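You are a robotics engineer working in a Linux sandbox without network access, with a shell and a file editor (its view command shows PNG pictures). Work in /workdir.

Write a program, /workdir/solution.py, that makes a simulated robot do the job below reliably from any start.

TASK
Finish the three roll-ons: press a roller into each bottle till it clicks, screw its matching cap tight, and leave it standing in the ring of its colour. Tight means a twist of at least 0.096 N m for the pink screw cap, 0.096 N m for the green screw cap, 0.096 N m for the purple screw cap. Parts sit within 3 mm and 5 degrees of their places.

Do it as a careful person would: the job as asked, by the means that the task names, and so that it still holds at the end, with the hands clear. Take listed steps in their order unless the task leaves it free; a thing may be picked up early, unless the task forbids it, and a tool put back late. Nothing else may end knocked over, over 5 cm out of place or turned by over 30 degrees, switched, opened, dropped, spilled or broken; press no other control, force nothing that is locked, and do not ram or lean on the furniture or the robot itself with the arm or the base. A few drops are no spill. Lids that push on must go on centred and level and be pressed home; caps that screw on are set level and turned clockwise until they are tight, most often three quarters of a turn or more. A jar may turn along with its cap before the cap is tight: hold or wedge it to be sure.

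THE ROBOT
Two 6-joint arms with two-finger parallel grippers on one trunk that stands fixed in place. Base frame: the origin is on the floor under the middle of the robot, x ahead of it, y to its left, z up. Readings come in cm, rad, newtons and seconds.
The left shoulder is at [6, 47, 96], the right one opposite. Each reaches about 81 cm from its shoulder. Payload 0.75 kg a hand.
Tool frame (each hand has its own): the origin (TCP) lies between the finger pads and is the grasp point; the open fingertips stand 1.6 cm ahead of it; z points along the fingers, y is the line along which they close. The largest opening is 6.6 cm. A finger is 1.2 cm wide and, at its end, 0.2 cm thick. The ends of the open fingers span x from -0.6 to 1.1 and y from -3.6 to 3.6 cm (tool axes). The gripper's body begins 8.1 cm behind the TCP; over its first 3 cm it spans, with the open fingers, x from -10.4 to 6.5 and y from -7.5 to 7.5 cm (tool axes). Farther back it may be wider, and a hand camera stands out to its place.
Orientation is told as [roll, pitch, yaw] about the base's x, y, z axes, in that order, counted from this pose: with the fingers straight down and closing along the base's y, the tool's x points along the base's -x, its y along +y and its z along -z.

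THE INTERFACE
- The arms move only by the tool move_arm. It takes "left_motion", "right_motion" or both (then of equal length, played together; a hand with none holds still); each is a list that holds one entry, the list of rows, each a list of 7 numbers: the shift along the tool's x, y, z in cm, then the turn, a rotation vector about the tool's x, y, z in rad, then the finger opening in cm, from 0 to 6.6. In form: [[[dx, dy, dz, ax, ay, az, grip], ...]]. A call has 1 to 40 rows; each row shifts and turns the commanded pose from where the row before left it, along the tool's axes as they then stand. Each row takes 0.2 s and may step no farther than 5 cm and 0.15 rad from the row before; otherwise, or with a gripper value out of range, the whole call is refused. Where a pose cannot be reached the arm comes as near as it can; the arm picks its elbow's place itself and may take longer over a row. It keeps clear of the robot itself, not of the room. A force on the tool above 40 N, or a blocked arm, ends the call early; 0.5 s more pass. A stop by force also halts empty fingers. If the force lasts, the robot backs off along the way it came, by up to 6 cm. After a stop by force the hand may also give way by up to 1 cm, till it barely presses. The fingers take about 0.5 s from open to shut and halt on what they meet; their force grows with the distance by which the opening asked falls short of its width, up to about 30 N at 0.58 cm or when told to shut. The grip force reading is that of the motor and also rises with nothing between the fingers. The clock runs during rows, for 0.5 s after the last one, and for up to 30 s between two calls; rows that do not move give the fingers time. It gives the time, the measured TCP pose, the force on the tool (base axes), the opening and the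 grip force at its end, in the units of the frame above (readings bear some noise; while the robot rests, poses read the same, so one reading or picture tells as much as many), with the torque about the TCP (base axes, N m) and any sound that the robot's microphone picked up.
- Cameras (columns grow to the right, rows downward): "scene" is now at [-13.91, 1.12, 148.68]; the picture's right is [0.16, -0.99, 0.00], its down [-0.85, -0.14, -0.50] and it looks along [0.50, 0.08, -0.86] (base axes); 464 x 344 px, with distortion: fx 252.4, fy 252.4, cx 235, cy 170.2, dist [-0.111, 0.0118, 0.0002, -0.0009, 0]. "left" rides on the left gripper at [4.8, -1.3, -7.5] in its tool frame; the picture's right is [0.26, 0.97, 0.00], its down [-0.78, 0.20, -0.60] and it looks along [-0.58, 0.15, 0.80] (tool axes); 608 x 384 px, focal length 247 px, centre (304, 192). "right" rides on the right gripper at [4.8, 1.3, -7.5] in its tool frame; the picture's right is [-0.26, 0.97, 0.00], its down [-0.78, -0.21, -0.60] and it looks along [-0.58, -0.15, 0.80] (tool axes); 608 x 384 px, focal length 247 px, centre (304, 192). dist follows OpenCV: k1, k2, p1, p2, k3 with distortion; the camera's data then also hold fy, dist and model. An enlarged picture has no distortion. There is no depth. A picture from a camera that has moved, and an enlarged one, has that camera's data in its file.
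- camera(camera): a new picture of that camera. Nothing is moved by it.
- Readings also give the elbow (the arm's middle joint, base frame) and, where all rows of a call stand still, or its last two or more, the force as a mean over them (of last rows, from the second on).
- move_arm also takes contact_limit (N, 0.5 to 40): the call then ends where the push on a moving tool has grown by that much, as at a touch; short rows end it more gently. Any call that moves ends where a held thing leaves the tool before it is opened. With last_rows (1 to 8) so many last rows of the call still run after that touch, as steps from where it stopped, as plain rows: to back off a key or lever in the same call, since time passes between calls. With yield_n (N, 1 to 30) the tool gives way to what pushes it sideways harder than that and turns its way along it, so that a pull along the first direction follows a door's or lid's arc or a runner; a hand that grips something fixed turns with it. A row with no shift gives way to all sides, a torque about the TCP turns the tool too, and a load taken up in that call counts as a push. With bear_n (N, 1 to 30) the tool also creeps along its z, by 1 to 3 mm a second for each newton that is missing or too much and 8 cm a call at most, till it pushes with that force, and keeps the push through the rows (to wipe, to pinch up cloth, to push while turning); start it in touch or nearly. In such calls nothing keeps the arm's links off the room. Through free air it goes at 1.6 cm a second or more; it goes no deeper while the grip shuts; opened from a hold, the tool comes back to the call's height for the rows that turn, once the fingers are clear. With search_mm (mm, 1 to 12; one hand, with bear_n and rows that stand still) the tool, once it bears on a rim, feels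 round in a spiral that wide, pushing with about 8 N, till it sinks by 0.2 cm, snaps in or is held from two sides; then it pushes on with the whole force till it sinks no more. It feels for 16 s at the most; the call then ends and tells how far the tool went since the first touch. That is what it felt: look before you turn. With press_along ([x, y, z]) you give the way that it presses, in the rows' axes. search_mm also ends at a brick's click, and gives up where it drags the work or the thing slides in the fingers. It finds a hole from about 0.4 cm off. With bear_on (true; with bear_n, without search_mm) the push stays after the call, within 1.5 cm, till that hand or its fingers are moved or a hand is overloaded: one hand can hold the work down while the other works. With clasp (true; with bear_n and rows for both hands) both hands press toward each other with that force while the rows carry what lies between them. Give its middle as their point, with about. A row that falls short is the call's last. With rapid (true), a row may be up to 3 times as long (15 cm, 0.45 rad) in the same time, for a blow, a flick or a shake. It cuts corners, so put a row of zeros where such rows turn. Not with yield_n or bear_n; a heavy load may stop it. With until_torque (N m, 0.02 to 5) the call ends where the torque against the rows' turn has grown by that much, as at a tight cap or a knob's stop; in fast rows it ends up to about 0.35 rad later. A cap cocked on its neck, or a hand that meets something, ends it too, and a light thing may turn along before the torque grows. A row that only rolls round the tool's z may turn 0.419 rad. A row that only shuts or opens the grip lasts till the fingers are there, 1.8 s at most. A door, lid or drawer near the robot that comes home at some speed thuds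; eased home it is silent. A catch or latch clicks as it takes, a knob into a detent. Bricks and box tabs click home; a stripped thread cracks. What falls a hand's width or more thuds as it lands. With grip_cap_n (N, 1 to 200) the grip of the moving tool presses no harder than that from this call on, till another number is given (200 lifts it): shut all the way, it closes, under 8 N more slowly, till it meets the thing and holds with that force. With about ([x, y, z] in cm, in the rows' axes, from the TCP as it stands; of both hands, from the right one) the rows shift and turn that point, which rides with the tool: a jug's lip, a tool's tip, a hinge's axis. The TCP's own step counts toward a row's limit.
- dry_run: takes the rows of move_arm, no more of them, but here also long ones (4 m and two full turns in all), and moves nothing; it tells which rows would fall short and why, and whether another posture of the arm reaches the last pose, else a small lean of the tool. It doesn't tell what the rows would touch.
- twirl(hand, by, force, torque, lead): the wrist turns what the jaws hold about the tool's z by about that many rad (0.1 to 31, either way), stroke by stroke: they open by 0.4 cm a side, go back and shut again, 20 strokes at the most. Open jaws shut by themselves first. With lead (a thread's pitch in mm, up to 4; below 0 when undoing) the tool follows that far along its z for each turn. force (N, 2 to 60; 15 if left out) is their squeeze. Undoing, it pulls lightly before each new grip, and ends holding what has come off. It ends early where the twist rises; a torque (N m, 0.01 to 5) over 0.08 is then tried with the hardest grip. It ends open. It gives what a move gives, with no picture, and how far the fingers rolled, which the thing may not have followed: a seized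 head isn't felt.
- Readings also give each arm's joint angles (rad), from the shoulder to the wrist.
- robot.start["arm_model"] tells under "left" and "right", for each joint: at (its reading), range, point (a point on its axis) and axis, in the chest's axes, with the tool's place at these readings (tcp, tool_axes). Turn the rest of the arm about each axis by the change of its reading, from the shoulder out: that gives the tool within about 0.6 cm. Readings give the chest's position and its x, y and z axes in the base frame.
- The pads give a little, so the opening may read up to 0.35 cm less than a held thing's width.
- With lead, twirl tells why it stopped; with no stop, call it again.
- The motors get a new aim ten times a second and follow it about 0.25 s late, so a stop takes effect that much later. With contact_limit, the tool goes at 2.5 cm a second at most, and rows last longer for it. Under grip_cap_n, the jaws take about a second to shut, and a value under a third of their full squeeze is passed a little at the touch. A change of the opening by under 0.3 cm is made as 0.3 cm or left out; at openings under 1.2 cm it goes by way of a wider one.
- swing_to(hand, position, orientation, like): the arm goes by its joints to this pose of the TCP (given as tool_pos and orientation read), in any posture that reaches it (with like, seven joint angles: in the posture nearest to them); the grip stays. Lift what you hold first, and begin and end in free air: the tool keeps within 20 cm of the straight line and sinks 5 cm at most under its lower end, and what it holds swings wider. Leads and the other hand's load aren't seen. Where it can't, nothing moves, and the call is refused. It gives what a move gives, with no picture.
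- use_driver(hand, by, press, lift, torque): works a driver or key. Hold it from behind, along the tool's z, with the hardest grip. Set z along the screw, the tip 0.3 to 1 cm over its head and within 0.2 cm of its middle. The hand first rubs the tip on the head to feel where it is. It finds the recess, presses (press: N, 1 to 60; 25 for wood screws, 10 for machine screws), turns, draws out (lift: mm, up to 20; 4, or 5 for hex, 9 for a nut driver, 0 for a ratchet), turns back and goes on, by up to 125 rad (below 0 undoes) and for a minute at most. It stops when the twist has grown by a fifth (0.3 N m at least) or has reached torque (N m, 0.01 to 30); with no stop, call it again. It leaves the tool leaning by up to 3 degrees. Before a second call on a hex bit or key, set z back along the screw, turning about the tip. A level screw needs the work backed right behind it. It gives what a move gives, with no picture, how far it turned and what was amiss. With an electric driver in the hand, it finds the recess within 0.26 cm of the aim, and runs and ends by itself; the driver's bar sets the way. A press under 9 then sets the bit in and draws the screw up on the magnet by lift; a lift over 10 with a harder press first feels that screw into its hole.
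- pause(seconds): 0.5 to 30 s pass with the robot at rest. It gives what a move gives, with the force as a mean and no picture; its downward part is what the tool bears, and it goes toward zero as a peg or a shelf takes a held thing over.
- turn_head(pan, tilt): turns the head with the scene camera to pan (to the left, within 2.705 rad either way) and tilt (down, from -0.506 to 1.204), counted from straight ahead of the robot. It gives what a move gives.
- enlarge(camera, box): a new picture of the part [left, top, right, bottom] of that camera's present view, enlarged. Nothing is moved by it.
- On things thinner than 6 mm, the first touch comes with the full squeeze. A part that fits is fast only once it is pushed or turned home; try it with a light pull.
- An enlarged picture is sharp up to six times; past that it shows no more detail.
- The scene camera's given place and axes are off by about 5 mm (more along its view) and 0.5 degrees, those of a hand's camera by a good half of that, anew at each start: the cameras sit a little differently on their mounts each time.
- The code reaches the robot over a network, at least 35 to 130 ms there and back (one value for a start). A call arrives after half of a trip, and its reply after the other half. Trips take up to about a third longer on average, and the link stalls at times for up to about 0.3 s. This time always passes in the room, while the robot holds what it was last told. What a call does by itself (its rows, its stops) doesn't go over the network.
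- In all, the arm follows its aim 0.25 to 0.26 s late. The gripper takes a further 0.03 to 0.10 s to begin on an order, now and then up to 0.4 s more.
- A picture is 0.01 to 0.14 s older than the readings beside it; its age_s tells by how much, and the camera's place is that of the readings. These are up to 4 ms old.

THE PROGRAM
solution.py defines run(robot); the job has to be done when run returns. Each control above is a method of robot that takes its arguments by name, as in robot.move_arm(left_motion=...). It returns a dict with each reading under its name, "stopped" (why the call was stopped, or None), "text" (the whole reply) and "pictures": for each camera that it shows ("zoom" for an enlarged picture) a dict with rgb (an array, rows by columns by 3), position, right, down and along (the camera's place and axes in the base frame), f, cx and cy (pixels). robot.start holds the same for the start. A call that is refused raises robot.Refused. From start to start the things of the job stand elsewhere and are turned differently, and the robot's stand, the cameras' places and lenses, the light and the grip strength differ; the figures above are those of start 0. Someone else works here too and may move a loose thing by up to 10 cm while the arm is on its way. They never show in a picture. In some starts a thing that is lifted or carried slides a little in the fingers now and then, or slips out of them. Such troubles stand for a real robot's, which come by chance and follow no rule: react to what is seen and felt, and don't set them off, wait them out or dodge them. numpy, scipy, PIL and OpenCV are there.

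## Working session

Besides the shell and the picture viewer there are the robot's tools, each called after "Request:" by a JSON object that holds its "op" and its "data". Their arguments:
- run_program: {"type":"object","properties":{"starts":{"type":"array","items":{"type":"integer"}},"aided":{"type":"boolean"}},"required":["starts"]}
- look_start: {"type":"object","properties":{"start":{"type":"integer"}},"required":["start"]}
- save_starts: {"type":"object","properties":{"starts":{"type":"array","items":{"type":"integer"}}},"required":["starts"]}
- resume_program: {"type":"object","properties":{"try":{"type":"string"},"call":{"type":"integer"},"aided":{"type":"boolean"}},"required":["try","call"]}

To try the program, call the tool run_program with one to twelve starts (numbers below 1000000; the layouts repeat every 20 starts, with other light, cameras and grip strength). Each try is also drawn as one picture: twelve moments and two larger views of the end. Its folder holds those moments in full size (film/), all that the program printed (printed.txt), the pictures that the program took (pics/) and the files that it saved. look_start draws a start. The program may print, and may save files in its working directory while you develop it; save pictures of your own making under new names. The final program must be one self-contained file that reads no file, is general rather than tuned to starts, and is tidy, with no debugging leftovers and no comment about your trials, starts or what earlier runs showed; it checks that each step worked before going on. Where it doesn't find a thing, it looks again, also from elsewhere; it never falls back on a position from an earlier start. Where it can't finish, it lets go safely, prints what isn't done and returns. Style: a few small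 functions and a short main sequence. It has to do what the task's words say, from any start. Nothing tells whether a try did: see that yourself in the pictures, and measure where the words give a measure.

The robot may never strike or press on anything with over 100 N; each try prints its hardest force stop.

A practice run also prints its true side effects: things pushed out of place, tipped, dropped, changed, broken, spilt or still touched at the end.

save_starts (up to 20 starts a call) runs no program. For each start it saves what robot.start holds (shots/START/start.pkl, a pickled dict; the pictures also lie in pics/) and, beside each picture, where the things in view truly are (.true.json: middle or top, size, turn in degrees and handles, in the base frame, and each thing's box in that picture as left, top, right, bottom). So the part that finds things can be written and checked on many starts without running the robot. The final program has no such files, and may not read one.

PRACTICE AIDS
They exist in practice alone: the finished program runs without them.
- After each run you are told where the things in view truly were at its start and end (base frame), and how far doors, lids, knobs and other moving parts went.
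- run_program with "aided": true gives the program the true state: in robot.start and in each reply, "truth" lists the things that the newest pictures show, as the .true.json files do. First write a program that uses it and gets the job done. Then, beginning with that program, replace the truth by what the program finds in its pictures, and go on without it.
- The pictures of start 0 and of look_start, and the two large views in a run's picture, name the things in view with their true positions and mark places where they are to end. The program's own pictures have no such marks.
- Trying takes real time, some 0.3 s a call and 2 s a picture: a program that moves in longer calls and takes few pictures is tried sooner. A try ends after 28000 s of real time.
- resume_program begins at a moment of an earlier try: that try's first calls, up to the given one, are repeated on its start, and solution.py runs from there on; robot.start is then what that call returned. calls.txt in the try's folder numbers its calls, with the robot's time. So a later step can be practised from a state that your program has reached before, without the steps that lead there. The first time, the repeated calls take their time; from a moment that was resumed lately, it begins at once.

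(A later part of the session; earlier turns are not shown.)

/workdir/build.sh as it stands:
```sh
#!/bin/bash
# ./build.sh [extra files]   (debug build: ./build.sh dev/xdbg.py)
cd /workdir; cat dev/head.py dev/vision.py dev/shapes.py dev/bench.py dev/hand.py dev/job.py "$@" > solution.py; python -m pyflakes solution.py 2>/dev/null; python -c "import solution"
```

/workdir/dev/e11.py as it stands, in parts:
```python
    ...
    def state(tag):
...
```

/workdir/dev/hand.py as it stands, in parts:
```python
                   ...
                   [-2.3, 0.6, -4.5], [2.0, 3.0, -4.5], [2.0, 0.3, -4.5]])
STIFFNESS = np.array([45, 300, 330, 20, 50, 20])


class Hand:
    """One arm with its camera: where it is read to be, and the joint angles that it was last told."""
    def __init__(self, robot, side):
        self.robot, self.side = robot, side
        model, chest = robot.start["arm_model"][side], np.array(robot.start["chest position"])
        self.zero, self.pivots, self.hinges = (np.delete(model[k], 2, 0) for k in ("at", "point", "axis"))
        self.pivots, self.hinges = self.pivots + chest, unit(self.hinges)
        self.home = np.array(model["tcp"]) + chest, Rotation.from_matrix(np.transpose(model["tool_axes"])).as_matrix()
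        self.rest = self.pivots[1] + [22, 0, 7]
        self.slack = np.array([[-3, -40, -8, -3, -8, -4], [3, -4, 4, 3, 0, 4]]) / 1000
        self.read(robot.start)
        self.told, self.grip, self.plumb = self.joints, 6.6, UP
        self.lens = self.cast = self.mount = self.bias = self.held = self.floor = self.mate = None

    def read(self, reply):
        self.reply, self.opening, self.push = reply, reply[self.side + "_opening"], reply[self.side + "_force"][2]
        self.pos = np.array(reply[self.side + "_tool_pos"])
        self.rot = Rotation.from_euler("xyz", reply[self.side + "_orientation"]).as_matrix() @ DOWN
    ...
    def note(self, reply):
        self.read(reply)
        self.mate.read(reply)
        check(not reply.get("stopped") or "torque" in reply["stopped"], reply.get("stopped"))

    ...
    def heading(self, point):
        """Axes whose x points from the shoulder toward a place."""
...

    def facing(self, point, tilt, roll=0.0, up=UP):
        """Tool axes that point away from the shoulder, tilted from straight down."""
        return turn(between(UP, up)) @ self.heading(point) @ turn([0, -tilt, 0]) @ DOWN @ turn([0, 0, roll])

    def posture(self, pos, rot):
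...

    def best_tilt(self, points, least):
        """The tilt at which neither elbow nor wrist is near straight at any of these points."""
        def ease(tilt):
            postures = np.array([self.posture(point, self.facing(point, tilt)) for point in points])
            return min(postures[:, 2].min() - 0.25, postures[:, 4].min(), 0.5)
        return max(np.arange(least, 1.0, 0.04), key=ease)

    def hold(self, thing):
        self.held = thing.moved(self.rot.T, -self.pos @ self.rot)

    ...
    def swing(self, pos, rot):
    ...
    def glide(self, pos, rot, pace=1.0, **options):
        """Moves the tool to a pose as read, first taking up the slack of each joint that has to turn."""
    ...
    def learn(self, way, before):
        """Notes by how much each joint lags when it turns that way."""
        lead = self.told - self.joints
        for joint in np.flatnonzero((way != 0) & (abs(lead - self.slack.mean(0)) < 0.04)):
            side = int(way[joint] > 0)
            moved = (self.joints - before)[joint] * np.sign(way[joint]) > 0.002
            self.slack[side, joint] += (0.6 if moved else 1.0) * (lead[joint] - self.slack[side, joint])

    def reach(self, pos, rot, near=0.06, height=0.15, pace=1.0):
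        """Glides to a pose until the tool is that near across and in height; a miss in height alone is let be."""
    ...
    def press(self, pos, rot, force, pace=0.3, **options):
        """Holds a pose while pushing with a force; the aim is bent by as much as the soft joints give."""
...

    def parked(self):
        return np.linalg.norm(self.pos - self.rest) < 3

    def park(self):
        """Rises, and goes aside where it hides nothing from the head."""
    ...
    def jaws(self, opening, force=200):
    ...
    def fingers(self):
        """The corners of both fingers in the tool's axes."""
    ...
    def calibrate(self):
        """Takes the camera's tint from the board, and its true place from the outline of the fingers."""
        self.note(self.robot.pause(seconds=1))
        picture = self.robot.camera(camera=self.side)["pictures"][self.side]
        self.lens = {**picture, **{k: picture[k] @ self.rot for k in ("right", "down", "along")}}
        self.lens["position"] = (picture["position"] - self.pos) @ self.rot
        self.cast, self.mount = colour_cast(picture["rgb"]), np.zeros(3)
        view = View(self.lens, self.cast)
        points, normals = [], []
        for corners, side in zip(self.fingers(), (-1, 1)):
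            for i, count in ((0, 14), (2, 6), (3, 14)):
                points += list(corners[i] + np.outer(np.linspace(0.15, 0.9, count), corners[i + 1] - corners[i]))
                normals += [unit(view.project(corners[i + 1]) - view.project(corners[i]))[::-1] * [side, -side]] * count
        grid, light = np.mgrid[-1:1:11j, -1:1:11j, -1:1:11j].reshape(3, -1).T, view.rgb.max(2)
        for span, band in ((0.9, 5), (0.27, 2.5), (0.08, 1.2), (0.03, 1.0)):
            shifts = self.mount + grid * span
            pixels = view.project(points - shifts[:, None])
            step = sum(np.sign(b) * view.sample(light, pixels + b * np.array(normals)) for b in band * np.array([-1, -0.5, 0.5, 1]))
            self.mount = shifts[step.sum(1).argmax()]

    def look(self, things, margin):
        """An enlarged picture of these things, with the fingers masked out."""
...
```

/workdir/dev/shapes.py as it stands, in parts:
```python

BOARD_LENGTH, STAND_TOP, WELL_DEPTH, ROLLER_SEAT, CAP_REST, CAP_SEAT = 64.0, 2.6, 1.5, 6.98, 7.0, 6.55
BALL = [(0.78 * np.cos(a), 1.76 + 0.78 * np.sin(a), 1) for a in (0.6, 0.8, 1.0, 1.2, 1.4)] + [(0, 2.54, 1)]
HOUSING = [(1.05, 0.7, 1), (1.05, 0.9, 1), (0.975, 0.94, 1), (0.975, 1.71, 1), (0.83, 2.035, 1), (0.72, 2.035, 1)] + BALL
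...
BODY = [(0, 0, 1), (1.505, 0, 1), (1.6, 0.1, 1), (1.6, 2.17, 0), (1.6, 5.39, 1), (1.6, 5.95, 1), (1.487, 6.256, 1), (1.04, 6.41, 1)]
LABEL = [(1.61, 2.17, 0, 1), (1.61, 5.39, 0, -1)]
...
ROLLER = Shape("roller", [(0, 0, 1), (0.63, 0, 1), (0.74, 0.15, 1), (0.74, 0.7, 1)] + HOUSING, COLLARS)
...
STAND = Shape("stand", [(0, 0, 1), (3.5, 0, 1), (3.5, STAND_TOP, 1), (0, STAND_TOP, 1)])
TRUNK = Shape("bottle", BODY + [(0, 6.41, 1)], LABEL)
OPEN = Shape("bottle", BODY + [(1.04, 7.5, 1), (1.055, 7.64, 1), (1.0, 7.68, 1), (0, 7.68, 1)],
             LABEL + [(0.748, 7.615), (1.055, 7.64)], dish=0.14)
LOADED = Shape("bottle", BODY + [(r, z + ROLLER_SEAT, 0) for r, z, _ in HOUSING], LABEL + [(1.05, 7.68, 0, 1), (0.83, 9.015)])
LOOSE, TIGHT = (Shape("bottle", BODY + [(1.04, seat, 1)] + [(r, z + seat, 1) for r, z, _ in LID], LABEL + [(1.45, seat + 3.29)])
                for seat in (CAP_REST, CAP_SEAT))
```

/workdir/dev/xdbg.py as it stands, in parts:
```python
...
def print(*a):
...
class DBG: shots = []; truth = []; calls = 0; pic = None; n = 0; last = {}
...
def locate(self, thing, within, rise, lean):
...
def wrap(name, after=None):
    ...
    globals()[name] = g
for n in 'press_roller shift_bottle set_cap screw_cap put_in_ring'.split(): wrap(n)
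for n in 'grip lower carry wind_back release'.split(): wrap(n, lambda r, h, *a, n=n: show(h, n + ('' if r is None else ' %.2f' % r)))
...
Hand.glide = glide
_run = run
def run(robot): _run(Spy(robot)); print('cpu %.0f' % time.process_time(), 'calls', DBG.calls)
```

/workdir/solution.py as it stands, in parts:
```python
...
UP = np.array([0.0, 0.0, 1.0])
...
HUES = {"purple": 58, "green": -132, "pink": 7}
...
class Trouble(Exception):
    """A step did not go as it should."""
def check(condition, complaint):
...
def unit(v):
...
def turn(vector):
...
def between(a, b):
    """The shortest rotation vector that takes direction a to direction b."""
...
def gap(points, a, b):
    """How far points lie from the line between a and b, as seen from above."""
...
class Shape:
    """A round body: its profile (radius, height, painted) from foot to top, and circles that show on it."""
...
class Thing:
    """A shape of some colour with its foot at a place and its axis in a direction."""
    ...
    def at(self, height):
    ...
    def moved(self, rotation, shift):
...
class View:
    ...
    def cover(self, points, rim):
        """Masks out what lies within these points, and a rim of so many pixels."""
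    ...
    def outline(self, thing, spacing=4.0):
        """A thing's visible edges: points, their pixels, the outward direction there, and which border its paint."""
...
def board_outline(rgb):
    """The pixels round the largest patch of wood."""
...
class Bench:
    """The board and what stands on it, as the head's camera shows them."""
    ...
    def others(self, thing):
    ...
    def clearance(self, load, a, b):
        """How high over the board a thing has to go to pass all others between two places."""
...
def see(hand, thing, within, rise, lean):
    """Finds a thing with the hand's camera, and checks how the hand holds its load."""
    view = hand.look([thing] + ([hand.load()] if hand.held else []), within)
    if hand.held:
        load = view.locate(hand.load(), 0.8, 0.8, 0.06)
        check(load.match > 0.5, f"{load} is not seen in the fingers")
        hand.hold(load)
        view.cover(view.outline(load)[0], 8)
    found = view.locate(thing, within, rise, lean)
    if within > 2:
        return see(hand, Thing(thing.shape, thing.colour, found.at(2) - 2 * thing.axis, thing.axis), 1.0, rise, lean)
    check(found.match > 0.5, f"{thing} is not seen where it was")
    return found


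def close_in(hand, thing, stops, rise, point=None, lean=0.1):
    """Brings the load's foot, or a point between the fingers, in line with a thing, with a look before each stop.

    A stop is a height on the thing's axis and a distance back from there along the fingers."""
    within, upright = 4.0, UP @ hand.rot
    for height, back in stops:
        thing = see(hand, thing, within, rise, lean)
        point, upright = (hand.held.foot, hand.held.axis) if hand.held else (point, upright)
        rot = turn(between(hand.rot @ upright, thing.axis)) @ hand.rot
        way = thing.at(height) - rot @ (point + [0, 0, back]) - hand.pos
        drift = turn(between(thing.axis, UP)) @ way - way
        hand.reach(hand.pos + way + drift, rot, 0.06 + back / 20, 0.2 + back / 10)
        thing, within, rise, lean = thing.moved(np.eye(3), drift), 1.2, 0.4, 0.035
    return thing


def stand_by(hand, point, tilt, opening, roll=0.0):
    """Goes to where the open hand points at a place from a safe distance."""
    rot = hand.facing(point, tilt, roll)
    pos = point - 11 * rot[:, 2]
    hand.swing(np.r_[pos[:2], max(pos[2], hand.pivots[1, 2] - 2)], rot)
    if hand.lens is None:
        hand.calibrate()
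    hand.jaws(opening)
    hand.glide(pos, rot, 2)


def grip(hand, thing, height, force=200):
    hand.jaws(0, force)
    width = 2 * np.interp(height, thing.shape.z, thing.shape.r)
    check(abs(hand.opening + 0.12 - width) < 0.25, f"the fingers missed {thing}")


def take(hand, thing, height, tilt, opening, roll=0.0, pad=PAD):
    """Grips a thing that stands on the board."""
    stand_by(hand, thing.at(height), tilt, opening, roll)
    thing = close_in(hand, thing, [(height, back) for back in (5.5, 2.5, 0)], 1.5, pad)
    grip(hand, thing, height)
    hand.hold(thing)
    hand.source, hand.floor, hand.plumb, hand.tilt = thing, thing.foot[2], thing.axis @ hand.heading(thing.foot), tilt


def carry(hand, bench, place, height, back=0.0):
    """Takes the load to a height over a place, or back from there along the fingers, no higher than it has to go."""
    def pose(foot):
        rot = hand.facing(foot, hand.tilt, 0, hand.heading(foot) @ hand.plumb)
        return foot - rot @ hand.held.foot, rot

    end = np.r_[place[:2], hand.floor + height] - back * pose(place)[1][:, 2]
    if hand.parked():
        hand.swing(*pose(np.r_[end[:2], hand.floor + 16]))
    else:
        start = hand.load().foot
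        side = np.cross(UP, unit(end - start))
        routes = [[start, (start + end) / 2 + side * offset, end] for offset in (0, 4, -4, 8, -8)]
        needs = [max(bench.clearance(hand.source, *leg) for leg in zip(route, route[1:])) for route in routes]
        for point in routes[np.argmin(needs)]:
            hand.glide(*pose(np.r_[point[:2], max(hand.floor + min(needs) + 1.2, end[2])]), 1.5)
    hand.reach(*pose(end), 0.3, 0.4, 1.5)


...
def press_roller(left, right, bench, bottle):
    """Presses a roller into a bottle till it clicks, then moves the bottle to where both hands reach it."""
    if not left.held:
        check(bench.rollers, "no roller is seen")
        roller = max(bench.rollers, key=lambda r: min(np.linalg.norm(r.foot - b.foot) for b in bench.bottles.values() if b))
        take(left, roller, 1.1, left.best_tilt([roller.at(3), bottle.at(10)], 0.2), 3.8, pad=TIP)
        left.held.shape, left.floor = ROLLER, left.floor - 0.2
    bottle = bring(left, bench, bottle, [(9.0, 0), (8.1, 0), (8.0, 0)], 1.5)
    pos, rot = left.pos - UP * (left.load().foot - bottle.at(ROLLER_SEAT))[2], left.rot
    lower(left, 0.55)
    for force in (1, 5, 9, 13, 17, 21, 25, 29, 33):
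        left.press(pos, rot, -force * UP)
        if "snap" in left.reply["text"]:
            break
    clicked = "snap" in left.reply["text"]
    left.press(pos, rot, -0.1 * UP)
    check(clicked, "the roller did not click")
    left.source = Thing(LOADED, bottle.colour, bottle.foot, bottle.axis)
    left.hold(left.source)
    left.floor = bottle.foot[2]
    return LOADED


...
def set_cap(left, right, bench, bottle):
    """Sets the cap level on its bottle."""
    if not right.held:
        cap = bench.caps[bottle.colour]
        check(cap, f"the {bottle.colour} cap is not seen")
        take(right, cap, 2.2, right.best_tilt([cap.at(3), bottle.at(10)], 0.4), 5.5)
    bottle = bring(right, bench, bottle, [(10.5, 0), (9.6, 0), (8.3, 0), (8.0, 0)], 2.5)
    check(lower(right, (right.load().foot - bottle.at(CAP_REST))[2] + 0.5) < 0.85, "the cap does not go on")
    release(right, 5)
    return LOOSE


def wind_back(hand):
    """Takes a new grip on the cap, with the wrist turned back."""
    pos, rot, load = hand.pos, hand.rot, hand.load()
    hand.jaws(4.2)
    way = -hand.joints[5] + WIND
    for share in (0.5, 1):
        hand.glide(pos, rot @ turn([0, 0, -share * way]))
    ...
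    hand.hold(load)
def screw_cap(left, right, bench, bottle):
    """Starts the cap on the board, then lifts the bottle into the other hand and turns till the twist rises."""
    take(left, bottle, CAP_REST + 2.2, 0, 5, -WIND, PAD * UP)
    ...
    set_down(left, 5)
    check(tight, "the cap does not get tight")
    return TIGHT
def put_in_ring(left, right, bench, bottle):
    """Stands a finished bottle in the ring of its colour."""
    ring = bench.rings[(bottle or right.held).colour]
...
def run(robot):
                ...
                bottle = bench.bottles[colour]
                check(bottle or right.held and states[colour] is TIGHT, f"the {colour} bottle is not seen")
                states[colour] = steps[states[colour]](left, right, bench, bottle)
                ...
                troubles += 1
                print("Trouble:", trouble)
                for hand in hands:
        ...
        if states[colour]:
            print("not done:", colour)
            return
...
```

```bash
cd /workdir && python - <<'E'
s=open('dev/hand.py').read()
def rep(a,b):
    global s
    assert s.count(a)==1,(s.count(a),a); s=s.replace(a,b)
rep('''        self.read(robot.start)
        self.told, self.grip, self.plumb = self.joints, 6.6, UP
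        self.lens = self.cast = self.mount = self.bias = self.held = self.floor = self.mate = None

    def read(self, reply):
        self.reply, self.opening, self.push = reply, reply[self.side + "_opening"], reply[self.side + "_force"][2]
''','''        self.lens = self.cast = self.mount = self.bias = self.mate = None
        self.held = self.source = self.stance = self.clicked = None
        self.read(robot.start)
        self.told, self.grip = self.joints, 6.6

    def read(self, reply):
        self.reply, self.opening = reply, reply[self.side + "_opening"]
        self.push, self.twist = reply[self.side + "_force"][2], reply[self.side + "_wrist_torque"][2]
        self.clicked = self.clicked or "snap" in reply["text"]
''')
rep('''check(not reply.get("stopped") or "torque" in reply["stopped"], reply.get("stopped"))''','''check(not reply.get("stopped"), reply.get("stopped"))''')
rep('''    def facing(self, point, tilt, roll=0.0, up=UP):''','''    def facing(self, point, tilt, roll=0.0):''')
rep('''return turn(between(UP, up)) @ self.heading(point)''','''return self.heading(point)''')
a=s.index('    def best_tilt('); b=s.index('    def hold(')
s=s[:a]+'''    def ease(self, poses):
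        """How far the arm stays from the shoulder's end and from a straight elbow or wrist, at the worst of these poses."""
        joints = np.array([self.posture(*pose) for pose in poses])
        return min(0.5, *(2 * (SHOULDER_END - joints[:, 1])), *(joints[:, 2] - 0.25), *joints[:, 4])

    def best_tilt(self, points, least):
        """The tilt that is easiest at all of these points."""
        return max(np.arange(least, 1.0, 0.03), key=lambda tilt: self.ease([(p, self.facing(p, tilt)) for p in points]))

'''+s[b:]
rep('''STIFFNESS = np.array([45, 300, 330, 20, 50, 20])
''','''STIFFNESS = np.array([45, 300, 330, 20, 50, 20])
SHOULDER_END = 1.22
''')
rep('''(abs(lead - self.slack.mean(0)) < 0.04)):''','''(abs(lead - self.slack.mean(0)) < 0.04) & (self.push < 5)):''')
rep('''    def parked(self):''','''    def relax(self):
        """Lets the joints rest where they are, so that the hand pushes on nothing."""
        self.steer(self.joints + self.slack.mean(0))

    def parked(self):''')
open('dev/hand.py','w').write(s)

s=open('dev/shapes.py').read()
rep('''LOADED = Shape("bottle", BODY + [(r, z + ROLLER_SEAT, 0) for r, z, _ in HOUSING], LABEL + [(1.05, 7.68, 0, 1), (0.83, 9.015)])
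''','''PLUGGED, LOADED = (Shape("bottle", BODY + [(1.04, 7.67, 0)] + [(r, z + seat, 0) for r, z, _ in HOUSING],
                         LABEL + [(1.05, 7.68, 0, 1), (0.83, seat + 2.035)]) for seat in (ROLLER_REST, ROLLER_SEAT))
''')
s=s.replace('BODY + [(1.04, 7.67, 0)] + [','BODY + [')
rep('''BOARD_LENGTH, STAND_TOP, WELL_DEPTH, ROLLER_SEAT, CAP_REST, CAP_SEAT = 64.0, 2.6, 1.5, 6.98, 7.0, 6.55
''','''BOARD_LENGTH, STAND_TOP, WELL_DEPTH = 64.0, 2.6, 1.5
ROLLER_REST, ROLLER_SEAT, CAP_REST, CAP_SEAT = 7.13, 6.98, 7.0, 6.55
''')
open('dev/shapes.py','w').write(s)
E
cat > dev/job.py <<'E'


PAD, TIP = np.array([0.25, 0, 0.7]), np.array([0.3, 0, 1.6])
WIND = 2.9


def see_load(hand, view):
    """Checks how the hand holds its load, which may have slid down in the fingers, and masks it out."""
    load = best = hand.load()
    for slide in [0, 0.3, 0.6, *np.arange(1.2, load.shape.height / 2, 0.7)]:
        found = view.locate(load.moved(np.eye(3), -slide * UP), 0.8, 0.8, 0.06)
        best = max(best, found, key=lambda thing: thing.match)
        if best.match > 0.65:
            break
    check(best.match > 0.5, f"{load} is not seen in the fingers")
    hand.hold(best)
    view.cover(view.outline(best)[0], 8)


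def see(hand, thing, within, rise, lean):
    """Finds a thing with the hand's camera; after a wide search it looks once more, closely."""
    view = hand.look([thing] + ([hand.load()] if hand.held else []), within)
    if hand.held:
        see_load(hand, view)
    found = view.locate(thing, within, rise, lean)
    if within > 2:
        return see(hand, Thing(thing.shape, thing.colour, found.at(2) - 2 * thing.axis, thing.axis), 1.0, rise, lean)
    check(found.match > 0.5, f"{thing} is not seen where it was")
    return found


def close_in(hand, thing, stops, doubt, point=None, square=False):
    """Brings the load's foot, or a point between the fingers, in line with a thing, with a look before each stop.

    A stop is a height on the thing's axis and a distance back from there along the fingers."""
    for height, back in stops:
        thing = see(hand, thing, *doubt)
        if hand.held:
            point, twist = hand.held.foot, between(hand.load().axis, thing.axis)
        elif square:
            twist = between(-hand.rot[:, 2], thing.axis)
        else:
            twist = between(hand.rot[:, 1], unit(np.cross(thing.axis, np.cross(hand.rot[:, 1], thing.axis))))
        rot = turn(twist) @ hand.rot
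        way = thing.at(height) - rot @ (point + [0, 0, back]) - hand.pos
        drift = turn(between(thing.axis, UP)) @ way - way
        hand.reach(hand.pos + way + drift, rot, 0.06 + back / 20, 0.2 + back / 10)
        thing, doubt = thing.moved(np.eye(3), drift), (1.2, 0.4, 0.035)
    return thing


def stand_by(hand, point, tilt, opening, roll=0.0):
    """Goes to where the open hand points at a place from a safe distance."""
    rot = hand.facing(point, tilt, roll)
    pos = point - 11 * rot[:, 2]
    hand.swing(np.r_[pos[:2], max(pos[2], hand.pivots[1, 2] - 2)], rot)
    if hand.lens is None:
        hand.calibrate()
    hand.jaws(opening)
    hand.glide(pos, rot, 2)


def grip(hand, thing, height):
    hand.jaws(0)
    width = 2 * np.interp(height, thing.shape.z, thing.shape.r)
    check(abs(hand.opening + 0.12 - width) < 0.25, f"the fingers missed {thing}")


def take(hand, thing, height, tilt, opening, roll=0.0, pad=PAD):
    """Grips a thing that stands on the board."""
    stand_by(hand, thing.at(height), tilt, opening, roll)
    thing = close_in(hand, thing, [(height, back) for back in (5.5, 2.5, 0)], (4, 1.5, 0.1), pad, square=tilt == 0)
    grip(hand, thing, height)
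    hand.hold(thing)
    hand.source, hand.stance = thing, hand.heading(thing.foot).T @ hand.rot


def carry(hand, bench, place, height, back=0.0):
    """Takes the load to a height over a place, or back from there along the fingers, no higher than it has to go."""
    def pose(foot):
        rot = hand.heading(foot) @ hand.stance
        return foot - rot @ hand.held.foot, rot

    floor = hand.source.foot[2]
    end = np.r_[place[:2], floor + height] - back * pose(place)[1][:, 2]
    if hand.parked():
        hand.swing(*pose(np.r_[end[:2], floor + 16]))
    else:
        start = hand.load().foot
        side = np.cross(UP, unit(end - start))
        routes = [[start, (start + end) / 2 + side * offset, end] for offset in (0, 4, -4, 8, -8)]
        needs = [max(bench.clearance(hand.source, *leg) for leg in zip(route, route[1:])) for route in routes]
        for point in routes[np.argmin(needs)]:
            hand.glide(*pose(np.r_[point[:2], max(floor + min(needs) + 1.2, end[2])]), 1.5)
    hand.reach(*pose(end), 0.3, 0.4, 1.5)


def lower(hand, depth):
    """Lowers the hand by so much, or till it rests on something."""
    end, rot = hand.pos - UP * depth, hand.rot
    for _ in range(int(depth / 0.45) + 4):
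        height = hand.pos[2]
        hand.glide(end + UP * max(height - end[2] - 0.45, 0), rot, 0.3)
        if hand.pos[2] < end[2] + 0.15 or hand.push > (6 if height - hand.pos[2] < 0.25 else 10):
            break


def insert(hand, bench, target, seat, stops, back):
    """Takes the load to a target and lowers it to its seat; where it catches on a rim, lifts it and aims anew."""
    def above():
        return (hand.load().foot - target.at(seat))[2]

    raised, source = target.foot[2] - bench.level, hand.source
    carry(hand, bench, target.foot, raised + stops[0], back)
    plumb = hand.heading(target.foot) @ hand.heading(source.foot).T @ source.axis
    target = Thing(target.shape, target.colour, np.r_[target.foot[:2], source.foot[2] + raised], plumb)
    target = close_in(hand, target, [(stops[0], back / 2)] + [(height, 0) for height in stops], (4, 0.6, 0.05))
    for _ in range(5):
        lower(hand, above() + 0.6)
        if above() > 0.3:
            hand.relax()
            target = see(hand, target, 1.0, 0.3, 0.035)
        if above() < 0.3:
            return
        hand.glide(hand.pos + 0.5 * UP, hand.rot)
        target = close_in(hand, target, [(stops[-1], 0)] * 2, (1.2, 0.4, 0.035))
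    raise Trouble(f"{hand.held} does not go into place")


def release(hand, opening):
    hand.held = None
    hand.relax()
    hand.jaws(opening)
    hand.glide(hand.pos - 6 * hand.rot[:, 2], hand.rot, 1.5)


def set_down(hand):
    """Stands the load on the board right below it."""
    height = hand.load().foot[2] - hand.source.foot[2]
    if height > 2:
        hand.glide(hand.pos - UP * (height - 1.5), hand.rot)
    lower(hand, min(height, 2) + 2)
    release(hand, hand.opening + 2)


def shift(hand, bench, thing, height, spot):
    """Moves a thing to another place on the board."""
    if not hand.held:
        take(hand, thing, height, hand.best_tilt([thing.at(height), spot + UP * height], 0.2), 5.2)
    carry(hand, bench, spot + hand.source.foot - thing.foot, 1.2)
    set_down(hand)


def free_spot(bench, thing, ranges):
    """A free place near a thing, within a range of distances from each of the given hands' shoulders."""
    spots = thing.foot + np.mgrid[-25:26, -25:26, 0:1].reshape(3, -1).T
    cost = 0.05 * np.linalg.norm(spots - thing.foot, axis=1)
    for hand, (least, most) in ranges.items():
        far = np.linalg.norm((spots - hand.pivots[0])[:, :2], axis=1)
        cost += abs(far - np.clip(far, least, most))
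    for other in bench.others(thing):
        tall = bench.top(other) > 5
        lane = spots + 16 * tall * unit(hand.pivots[0] - spots)
        cost += 2 * np.maximum(other.shape.radius + 3.5 + 2 * tall - gap(other.foot, spots, lane), 0)
    edge = bench.edge[:, :2].astype(np.float32)
    cost += [5 * max(4 - cv2.pointPolygonTest(edge, (x, y), True), 0) for x, y, _ in spots]
    return spots[cost.argmin()] if cost[len(spots) // 2] > cost.min() + 1.5 else None


def push_home(hand):
    """Presses straight down, harder step by step, till the roller clicks."""
    pos, rot = hand.pos, hand.rot
    hand.relax()
    for force in range(5, 31, 3):
        if not hand.clicked and hand.pos[2] > pos[2] - 0.45:
            hand.press(np.r_[pos[:2], hand.pos[2]], rot, -force * UP)
    release(hand, 4.5)
    return LOADED if hand.clicked else PLUGGED


def fit_roller(left, right, bench, bottle):
    """Puts a roller into a bottle's neck and presses it."""
    if not left.held:
        check(bench.rollers, "no roller is seen")
        bottles = [other.foot for other in bench.bottles.values() if other]
        roller = max(bench.rollers, key=lambda roller: np.linalg.norm(roller.foot - bottles, axis=1).min())
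        take(left, roller, 1.1, left.best_tilt([roller.at(3), bottle.at(10)], 0.2), 3.8, pad=TIP)
        left.held.shape, left.source.foot = ROLLER, left.source.at(-0.2)
    left.clicked = False
    insert(left, bench, bottle, ROLLER_REST, [9.0, 8.1, 8.0], 1.5)
    return push_home(left)


def press_roller(left, right, bench, bottle):
    """Presses a roller that has not clicked yet with the fingertips."""
    top = PLUGGED.height
    stand_by(left, bottle.at(top), left.best_tilt([bottle.at(top + 2)], 0.05), 0.6)
    close_in(left, bottle, [(top + 0.4, back) for back in (4, 1, 0)], (4, 1.5, 0.1), TIP)
    lower(left, 1.2)
    check(push_home(left) is LOADED, "the roller does not click")
    return LOADED


def set_cap(left, right, bench, bottle):
    """Sets the cap level on its bottle."""
    if not right.held:
        cap = bench.caps[bottle.colour]
        check(cap, f"the {bottle.colour} cap is not seen")
        points = cap.at(3), bottle.at(10)
        tilt = right.best_tilt(points, 0.4)
        if right.ease([(point, right.facing(point, tilt)) for point in points]) < 0.25:
            spot = free_spot(bench, cap, {right: (60, 68)})
            if spot is not None:
                shift(right, bench, cap, 2.2, spot)
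                return LOADED
        take(right, cap, 2.2, tilt, 5.5)
    insert(right, bench, bottle, CAP_REST, [10.3, 9.6, 8.3, 8.1], 2.5)
    release(right, 5)
    return LOOSE


def wind_back(hand):
    """Takes a new grip on the cap, with the wrist turned back."""
    pos, rot, load = hand.pos, hand.rot, hand.load()
    hand.jaws(4.2)
    way = WIND - hand.joints[5]
    for share in (0.5, 1):
        hand.glide(pos, rot @ turn([0, 0, -share * way]))
    hand.reach(pos, rot @ turn([0, 0, -way]), 0.1)
    grip(hand, load, 8.5)
    hand.hold(load)


def tighten(left, right):
    """Turns the cap in small steps; tells whether the twist between the hands rose before the wrist ran out."""
    left.jaws(0, 22)
    twists, width = [], left.opening
    while left.joints[5] > 0.2 - WIND:
        left.steer(left.told - [0, 0, 0, 0, 0, 0.2])
        twists.append(left.twist - right.twist)
        if sum(twists[-3:]) - 3 * min(np.median(twists), 0.18) > 0.45 or left.opening < width - 0.15:
            return True
    return False


def screw_cap(left, right, bench, bottle):
    """Starts the cap on the board, then lifts the bottle into the other hand and turns till the twist rises."""
    take(left, bottle, CAP_REST + 2.2, 0, 5, -WIND, PAD * UP)
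    pos, rot = left.pos, left.rot
    for roll, force in [(0, 6), (0, 10)] + [(roll, 11) for roll in np.linspace(0, 2 * WIND, 9)[1:]]:
        left.press(np.r_[pos[:2], left.pos[2]], rot @ turn([0, 0, roll]), -force * UP)
    left.relax()
    wind_back(left)
    lifted = Thing(TRUNK, bottle.colour, bottle.at(8))
    stand_by(right, lifted.at(2.2), 1.5, 6)
    left.reach(left.pos + 8 * UP, left.rot, 0.3, 0.5)
    grip(right, close_in(right, lifted, [(2.2, back) for back in (6, 3, 0)], (4, 1.5, 0.1), PAD), 2.2)
    for _ in range(3):
        tight = tighten(left, right)
        if tight:
            break
        wind_back(left)
    left.steer(left.told + [0, 0, 0, 0, 0, 0.02])
    grip(left, left.load(), 8.5)
    release(right, 6)
    right.glide(right.pos - 5 * right.rot[:, 2], right.rot, 2)
    set_down(left)
    check(tight, "the cap does not get tight")
    return TIGHT


def put_in_ring(left, right, bench, bottle):
    """Stands a finished bottle in the ring of its colour."""
    ring = bench.rings[bottle.colour]
    check(ring, f"the {bottle.colour} ring is not seen")
    if not right.held:
        take(right, bottle, 4.2, 0.66, 5.5)
    insert(right, bench, ring, -WELL_DEPTH, [1.2, 0.5, 0.4], 6)
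    release(right, 3.8)
    return None


def survey(robot, hands, states):
    for hand in hands:
        hand.park()
    x, y, width, height = cv2.boundingRect(board_outline(robot.camera(camera="scene")["pictures"]["scene"]["rgb"]))
    return Bench(robot.enlarge(camera="scene", box=[x - 10, y - 10, x + width + 10, y + height + 10])["pictures"]["zoom"], states)


def advance(left, right, bench, colour, state):
    """Does the next step for one roll-on and returns its new state."""
    held = left.held or right.held
    bottle = bench.bottles[colour] or (held and held.shape.name == "bottle" and (left.source if left.held else right.source))
    check(bottle, f"the {colour} bottle is not seen")
    if state in (LOADED, LOOSE) and not right.held:
        spot = free_spot(bench, bottle, {left: (40, 52), right: (63.5, 66.5)})
        if spot is not None:
            shift(left, bench, bottle, 5.0, spot)
            return state
    step = {OPEN: fit_roller, PLUGGED: press_roller, LOADED: set_cap, LOOSE: screw_cap, TIGHT: put_in_ring}[state]
    return step(left, right, bench, bottle)


def make_safe(left, right):
    """After trouble: lets go of all but a load that is in hand for good, and stands a lifted bottle down."""
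    for hand in (right, left):
        if hand.opening < 1:
            hand.held = None
        if not hand.held and not hand.parked():
            release(hand, 5.5)
            hand.glide(hand.pos - 5 * hand.rot[:, 2], hand.rot, 2)
    if left.held and left.held.shape.name == "bottle":
        set_down(left)


def run(robot):
    hands = left, right = Hand(robot, "left"), Hand(robot, "right")
    left.mate, right.mate = right, left
    states = dict.fromkeys(HUES, OPEN)
    robot.turn_head(pan=-0.1, tilt=0.85)
    bench = survey(robot, hands, states)
    for colour in sorted(HUES, key=lambda c: sum(np.linalg.norm(t[c].foot - right.pivots[0]) for t in (bench.bottles, bench.caps))):
        troubles = 0
        while states[colour] and troubles < 4:
            try:
                states[colour] = advance(left, right, bench, colour, states[colour])
            except (Trouble, robot.Refused) as trouble:
                troubles += 1
                print("Trouble:", trouble)
                make_safe(left, right)
            bench = survey(robot, hands, states)
        if states[colour]:
            print("not done:", colour)
            return
E
python - <<'E'
s=open('/workdir/dev/xdbg.py').read()
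s=s.replace("'press_roller shift_bottle set_cap screw_cap put_in_ring'","'fit_roller press_roller shift set_cap screw_cap put_in_ring'")
s=s.replace("_run = run\n","""_steer = Hand.steer
def steer(self, *goals, **k):
    small = len(goals) == 1 and abs(goals[0][5] - self.told[5] + 0.2) < 1e-6
    _steer(self, *goals, **k)
    if small: DBG.tw.append((self.twist, self.mate.twist, self.opening))
Hand.steer = steer
DBG.tw = []
def tightened(r, *a):
    t = np.array(DBG.tw); DBG.tw = []
    print('    tighten', r, len(t), 'D', ' '.join('%d' % round(100 * x) for x in t[:, 0] - t[:, 1]), '| L', ' '.join('%d' % round(100 * x) for x in t[-6:, 0]), '| op', t[-3:, 2])
wrap('tighten', tightened)
_lower = lower
def lower(h, depth):
    z = h.pos[2]; _lower(h, depth); print('    lowered %.2f of %.2f, short %.2f' % (z - h.pos[2], depth, depth - z + h.pos[2]))
_run = run
""")
open('/workdir/dev/xdbg.py','w').write(s)
E
./build.sh; cat > tmp/r3.py <<'E'
exec(open('solution.py').read()); import pickle
np.set_printoptions(precision=2,suppress=True)
class Rb: start=pickle.load(open('shots/0/start.pkl','rb'))
L=Hand(Rb,'left'); R=Hand(Rb,'right')
for r in (54,58,62,66,70,72,73,74,75,76):
  for rb in (63.5,66.5):
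    pts=[np.array([6+r,-47,77.9]),np.array([6+rb,-47,84.9])]; t=R.best_tilt(pts,.4)
    print(r,rb,'tilt %.2f ease %.2f'%(t,R.ease([(p,R.facing(p,t)) for p in pts])),*[R.posture(p,R.facing(p,t))[[1,2,4]] for p in pts])
E
python tmp/r3.py
```

```text
54 63.5 tilt 0.40 ease 0.47 [0.67 1.6  0.47] [0.87 0.96 0.92]
54 66.5 tilt 0.43 ease 0.42 [0.67 1.63 0.42] [1.   0.71 1.  ]
58 63.5 tilt 0.40 ease 0.50 [0.78 1.38 0.58] [0.87 0.96 0.92]
58 66.5 tilt 0.46 ease 0.48 [0.76 1.44 0.48] [0.97 0.78 0.94]
62 63.5 tilt 0.40 ease 0.50 [0.91 1.12 0.71] [0.87 0.96 0.92]
62 66.5 tilt 0.49 ease 0.50 [0.87 1.23 0.55] [0.94 0.84 0.87]
66 63.5 tilt 0.58 ease 0.49 [0.97 1.05 0.53] [0.76 1.22 0.58]
66 66.5 tilt 0.58 ease 0.49 [0.97 1.05 0.53] [0.88 0.99 0.69]
70 63.5 tilt 0.73 ease 0.28 [1.08 0.91 0.43] [0.72 1.38 0.32]
70 66.5 tilt 0.79 ease 0.31 [1.06 0.98 0.31] [0.8  1.25 0.31]
72 63.5 tilt 0.82 ease 0.16 [1.14 0.83 0.36] [0.7  1.45 0.17]
72 66.5 tilt 0.85 ease 0.18 [1.13 0.87 0.3 ] [0.79 1.3  0.2 ]
73 63.5 tilt 0.85 ease 0.08 [1.18 0.76 0.35] [0.7  1.48 0.12]
73 66.5 tilt 0.91 ease 0.10 [1.16 0.83 0.24] [0.78 1.35 0.1 ]
74 63.5 tilt 0.91 ease 0.01 [1.22 0.72 0.3 ] [0.69 1.52 0.02]
74 66.5 tilt 0.94 ease 0.03 [1.21 0.76 0.24] [0.78 1.37 0.05]
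75 63.5 tilt 0.97 ease -0.08 [1.26 0.66 0.25] [ 0.7   1.56 -0.08]
75 66.5 tilt 0.97 ease -0.08 [1.26 0.66 0.25] [0.78 1.39 0.  ]
76 63.5 tilt 0.97 ease -0.24 [1.34 0.49 0.34] [ 0.7   1.56 -0.08]
76 66.5 tilt 0.97 ease -0.24 [1.34 0.49 0.34] [0.78 1.39 0.  ]
```

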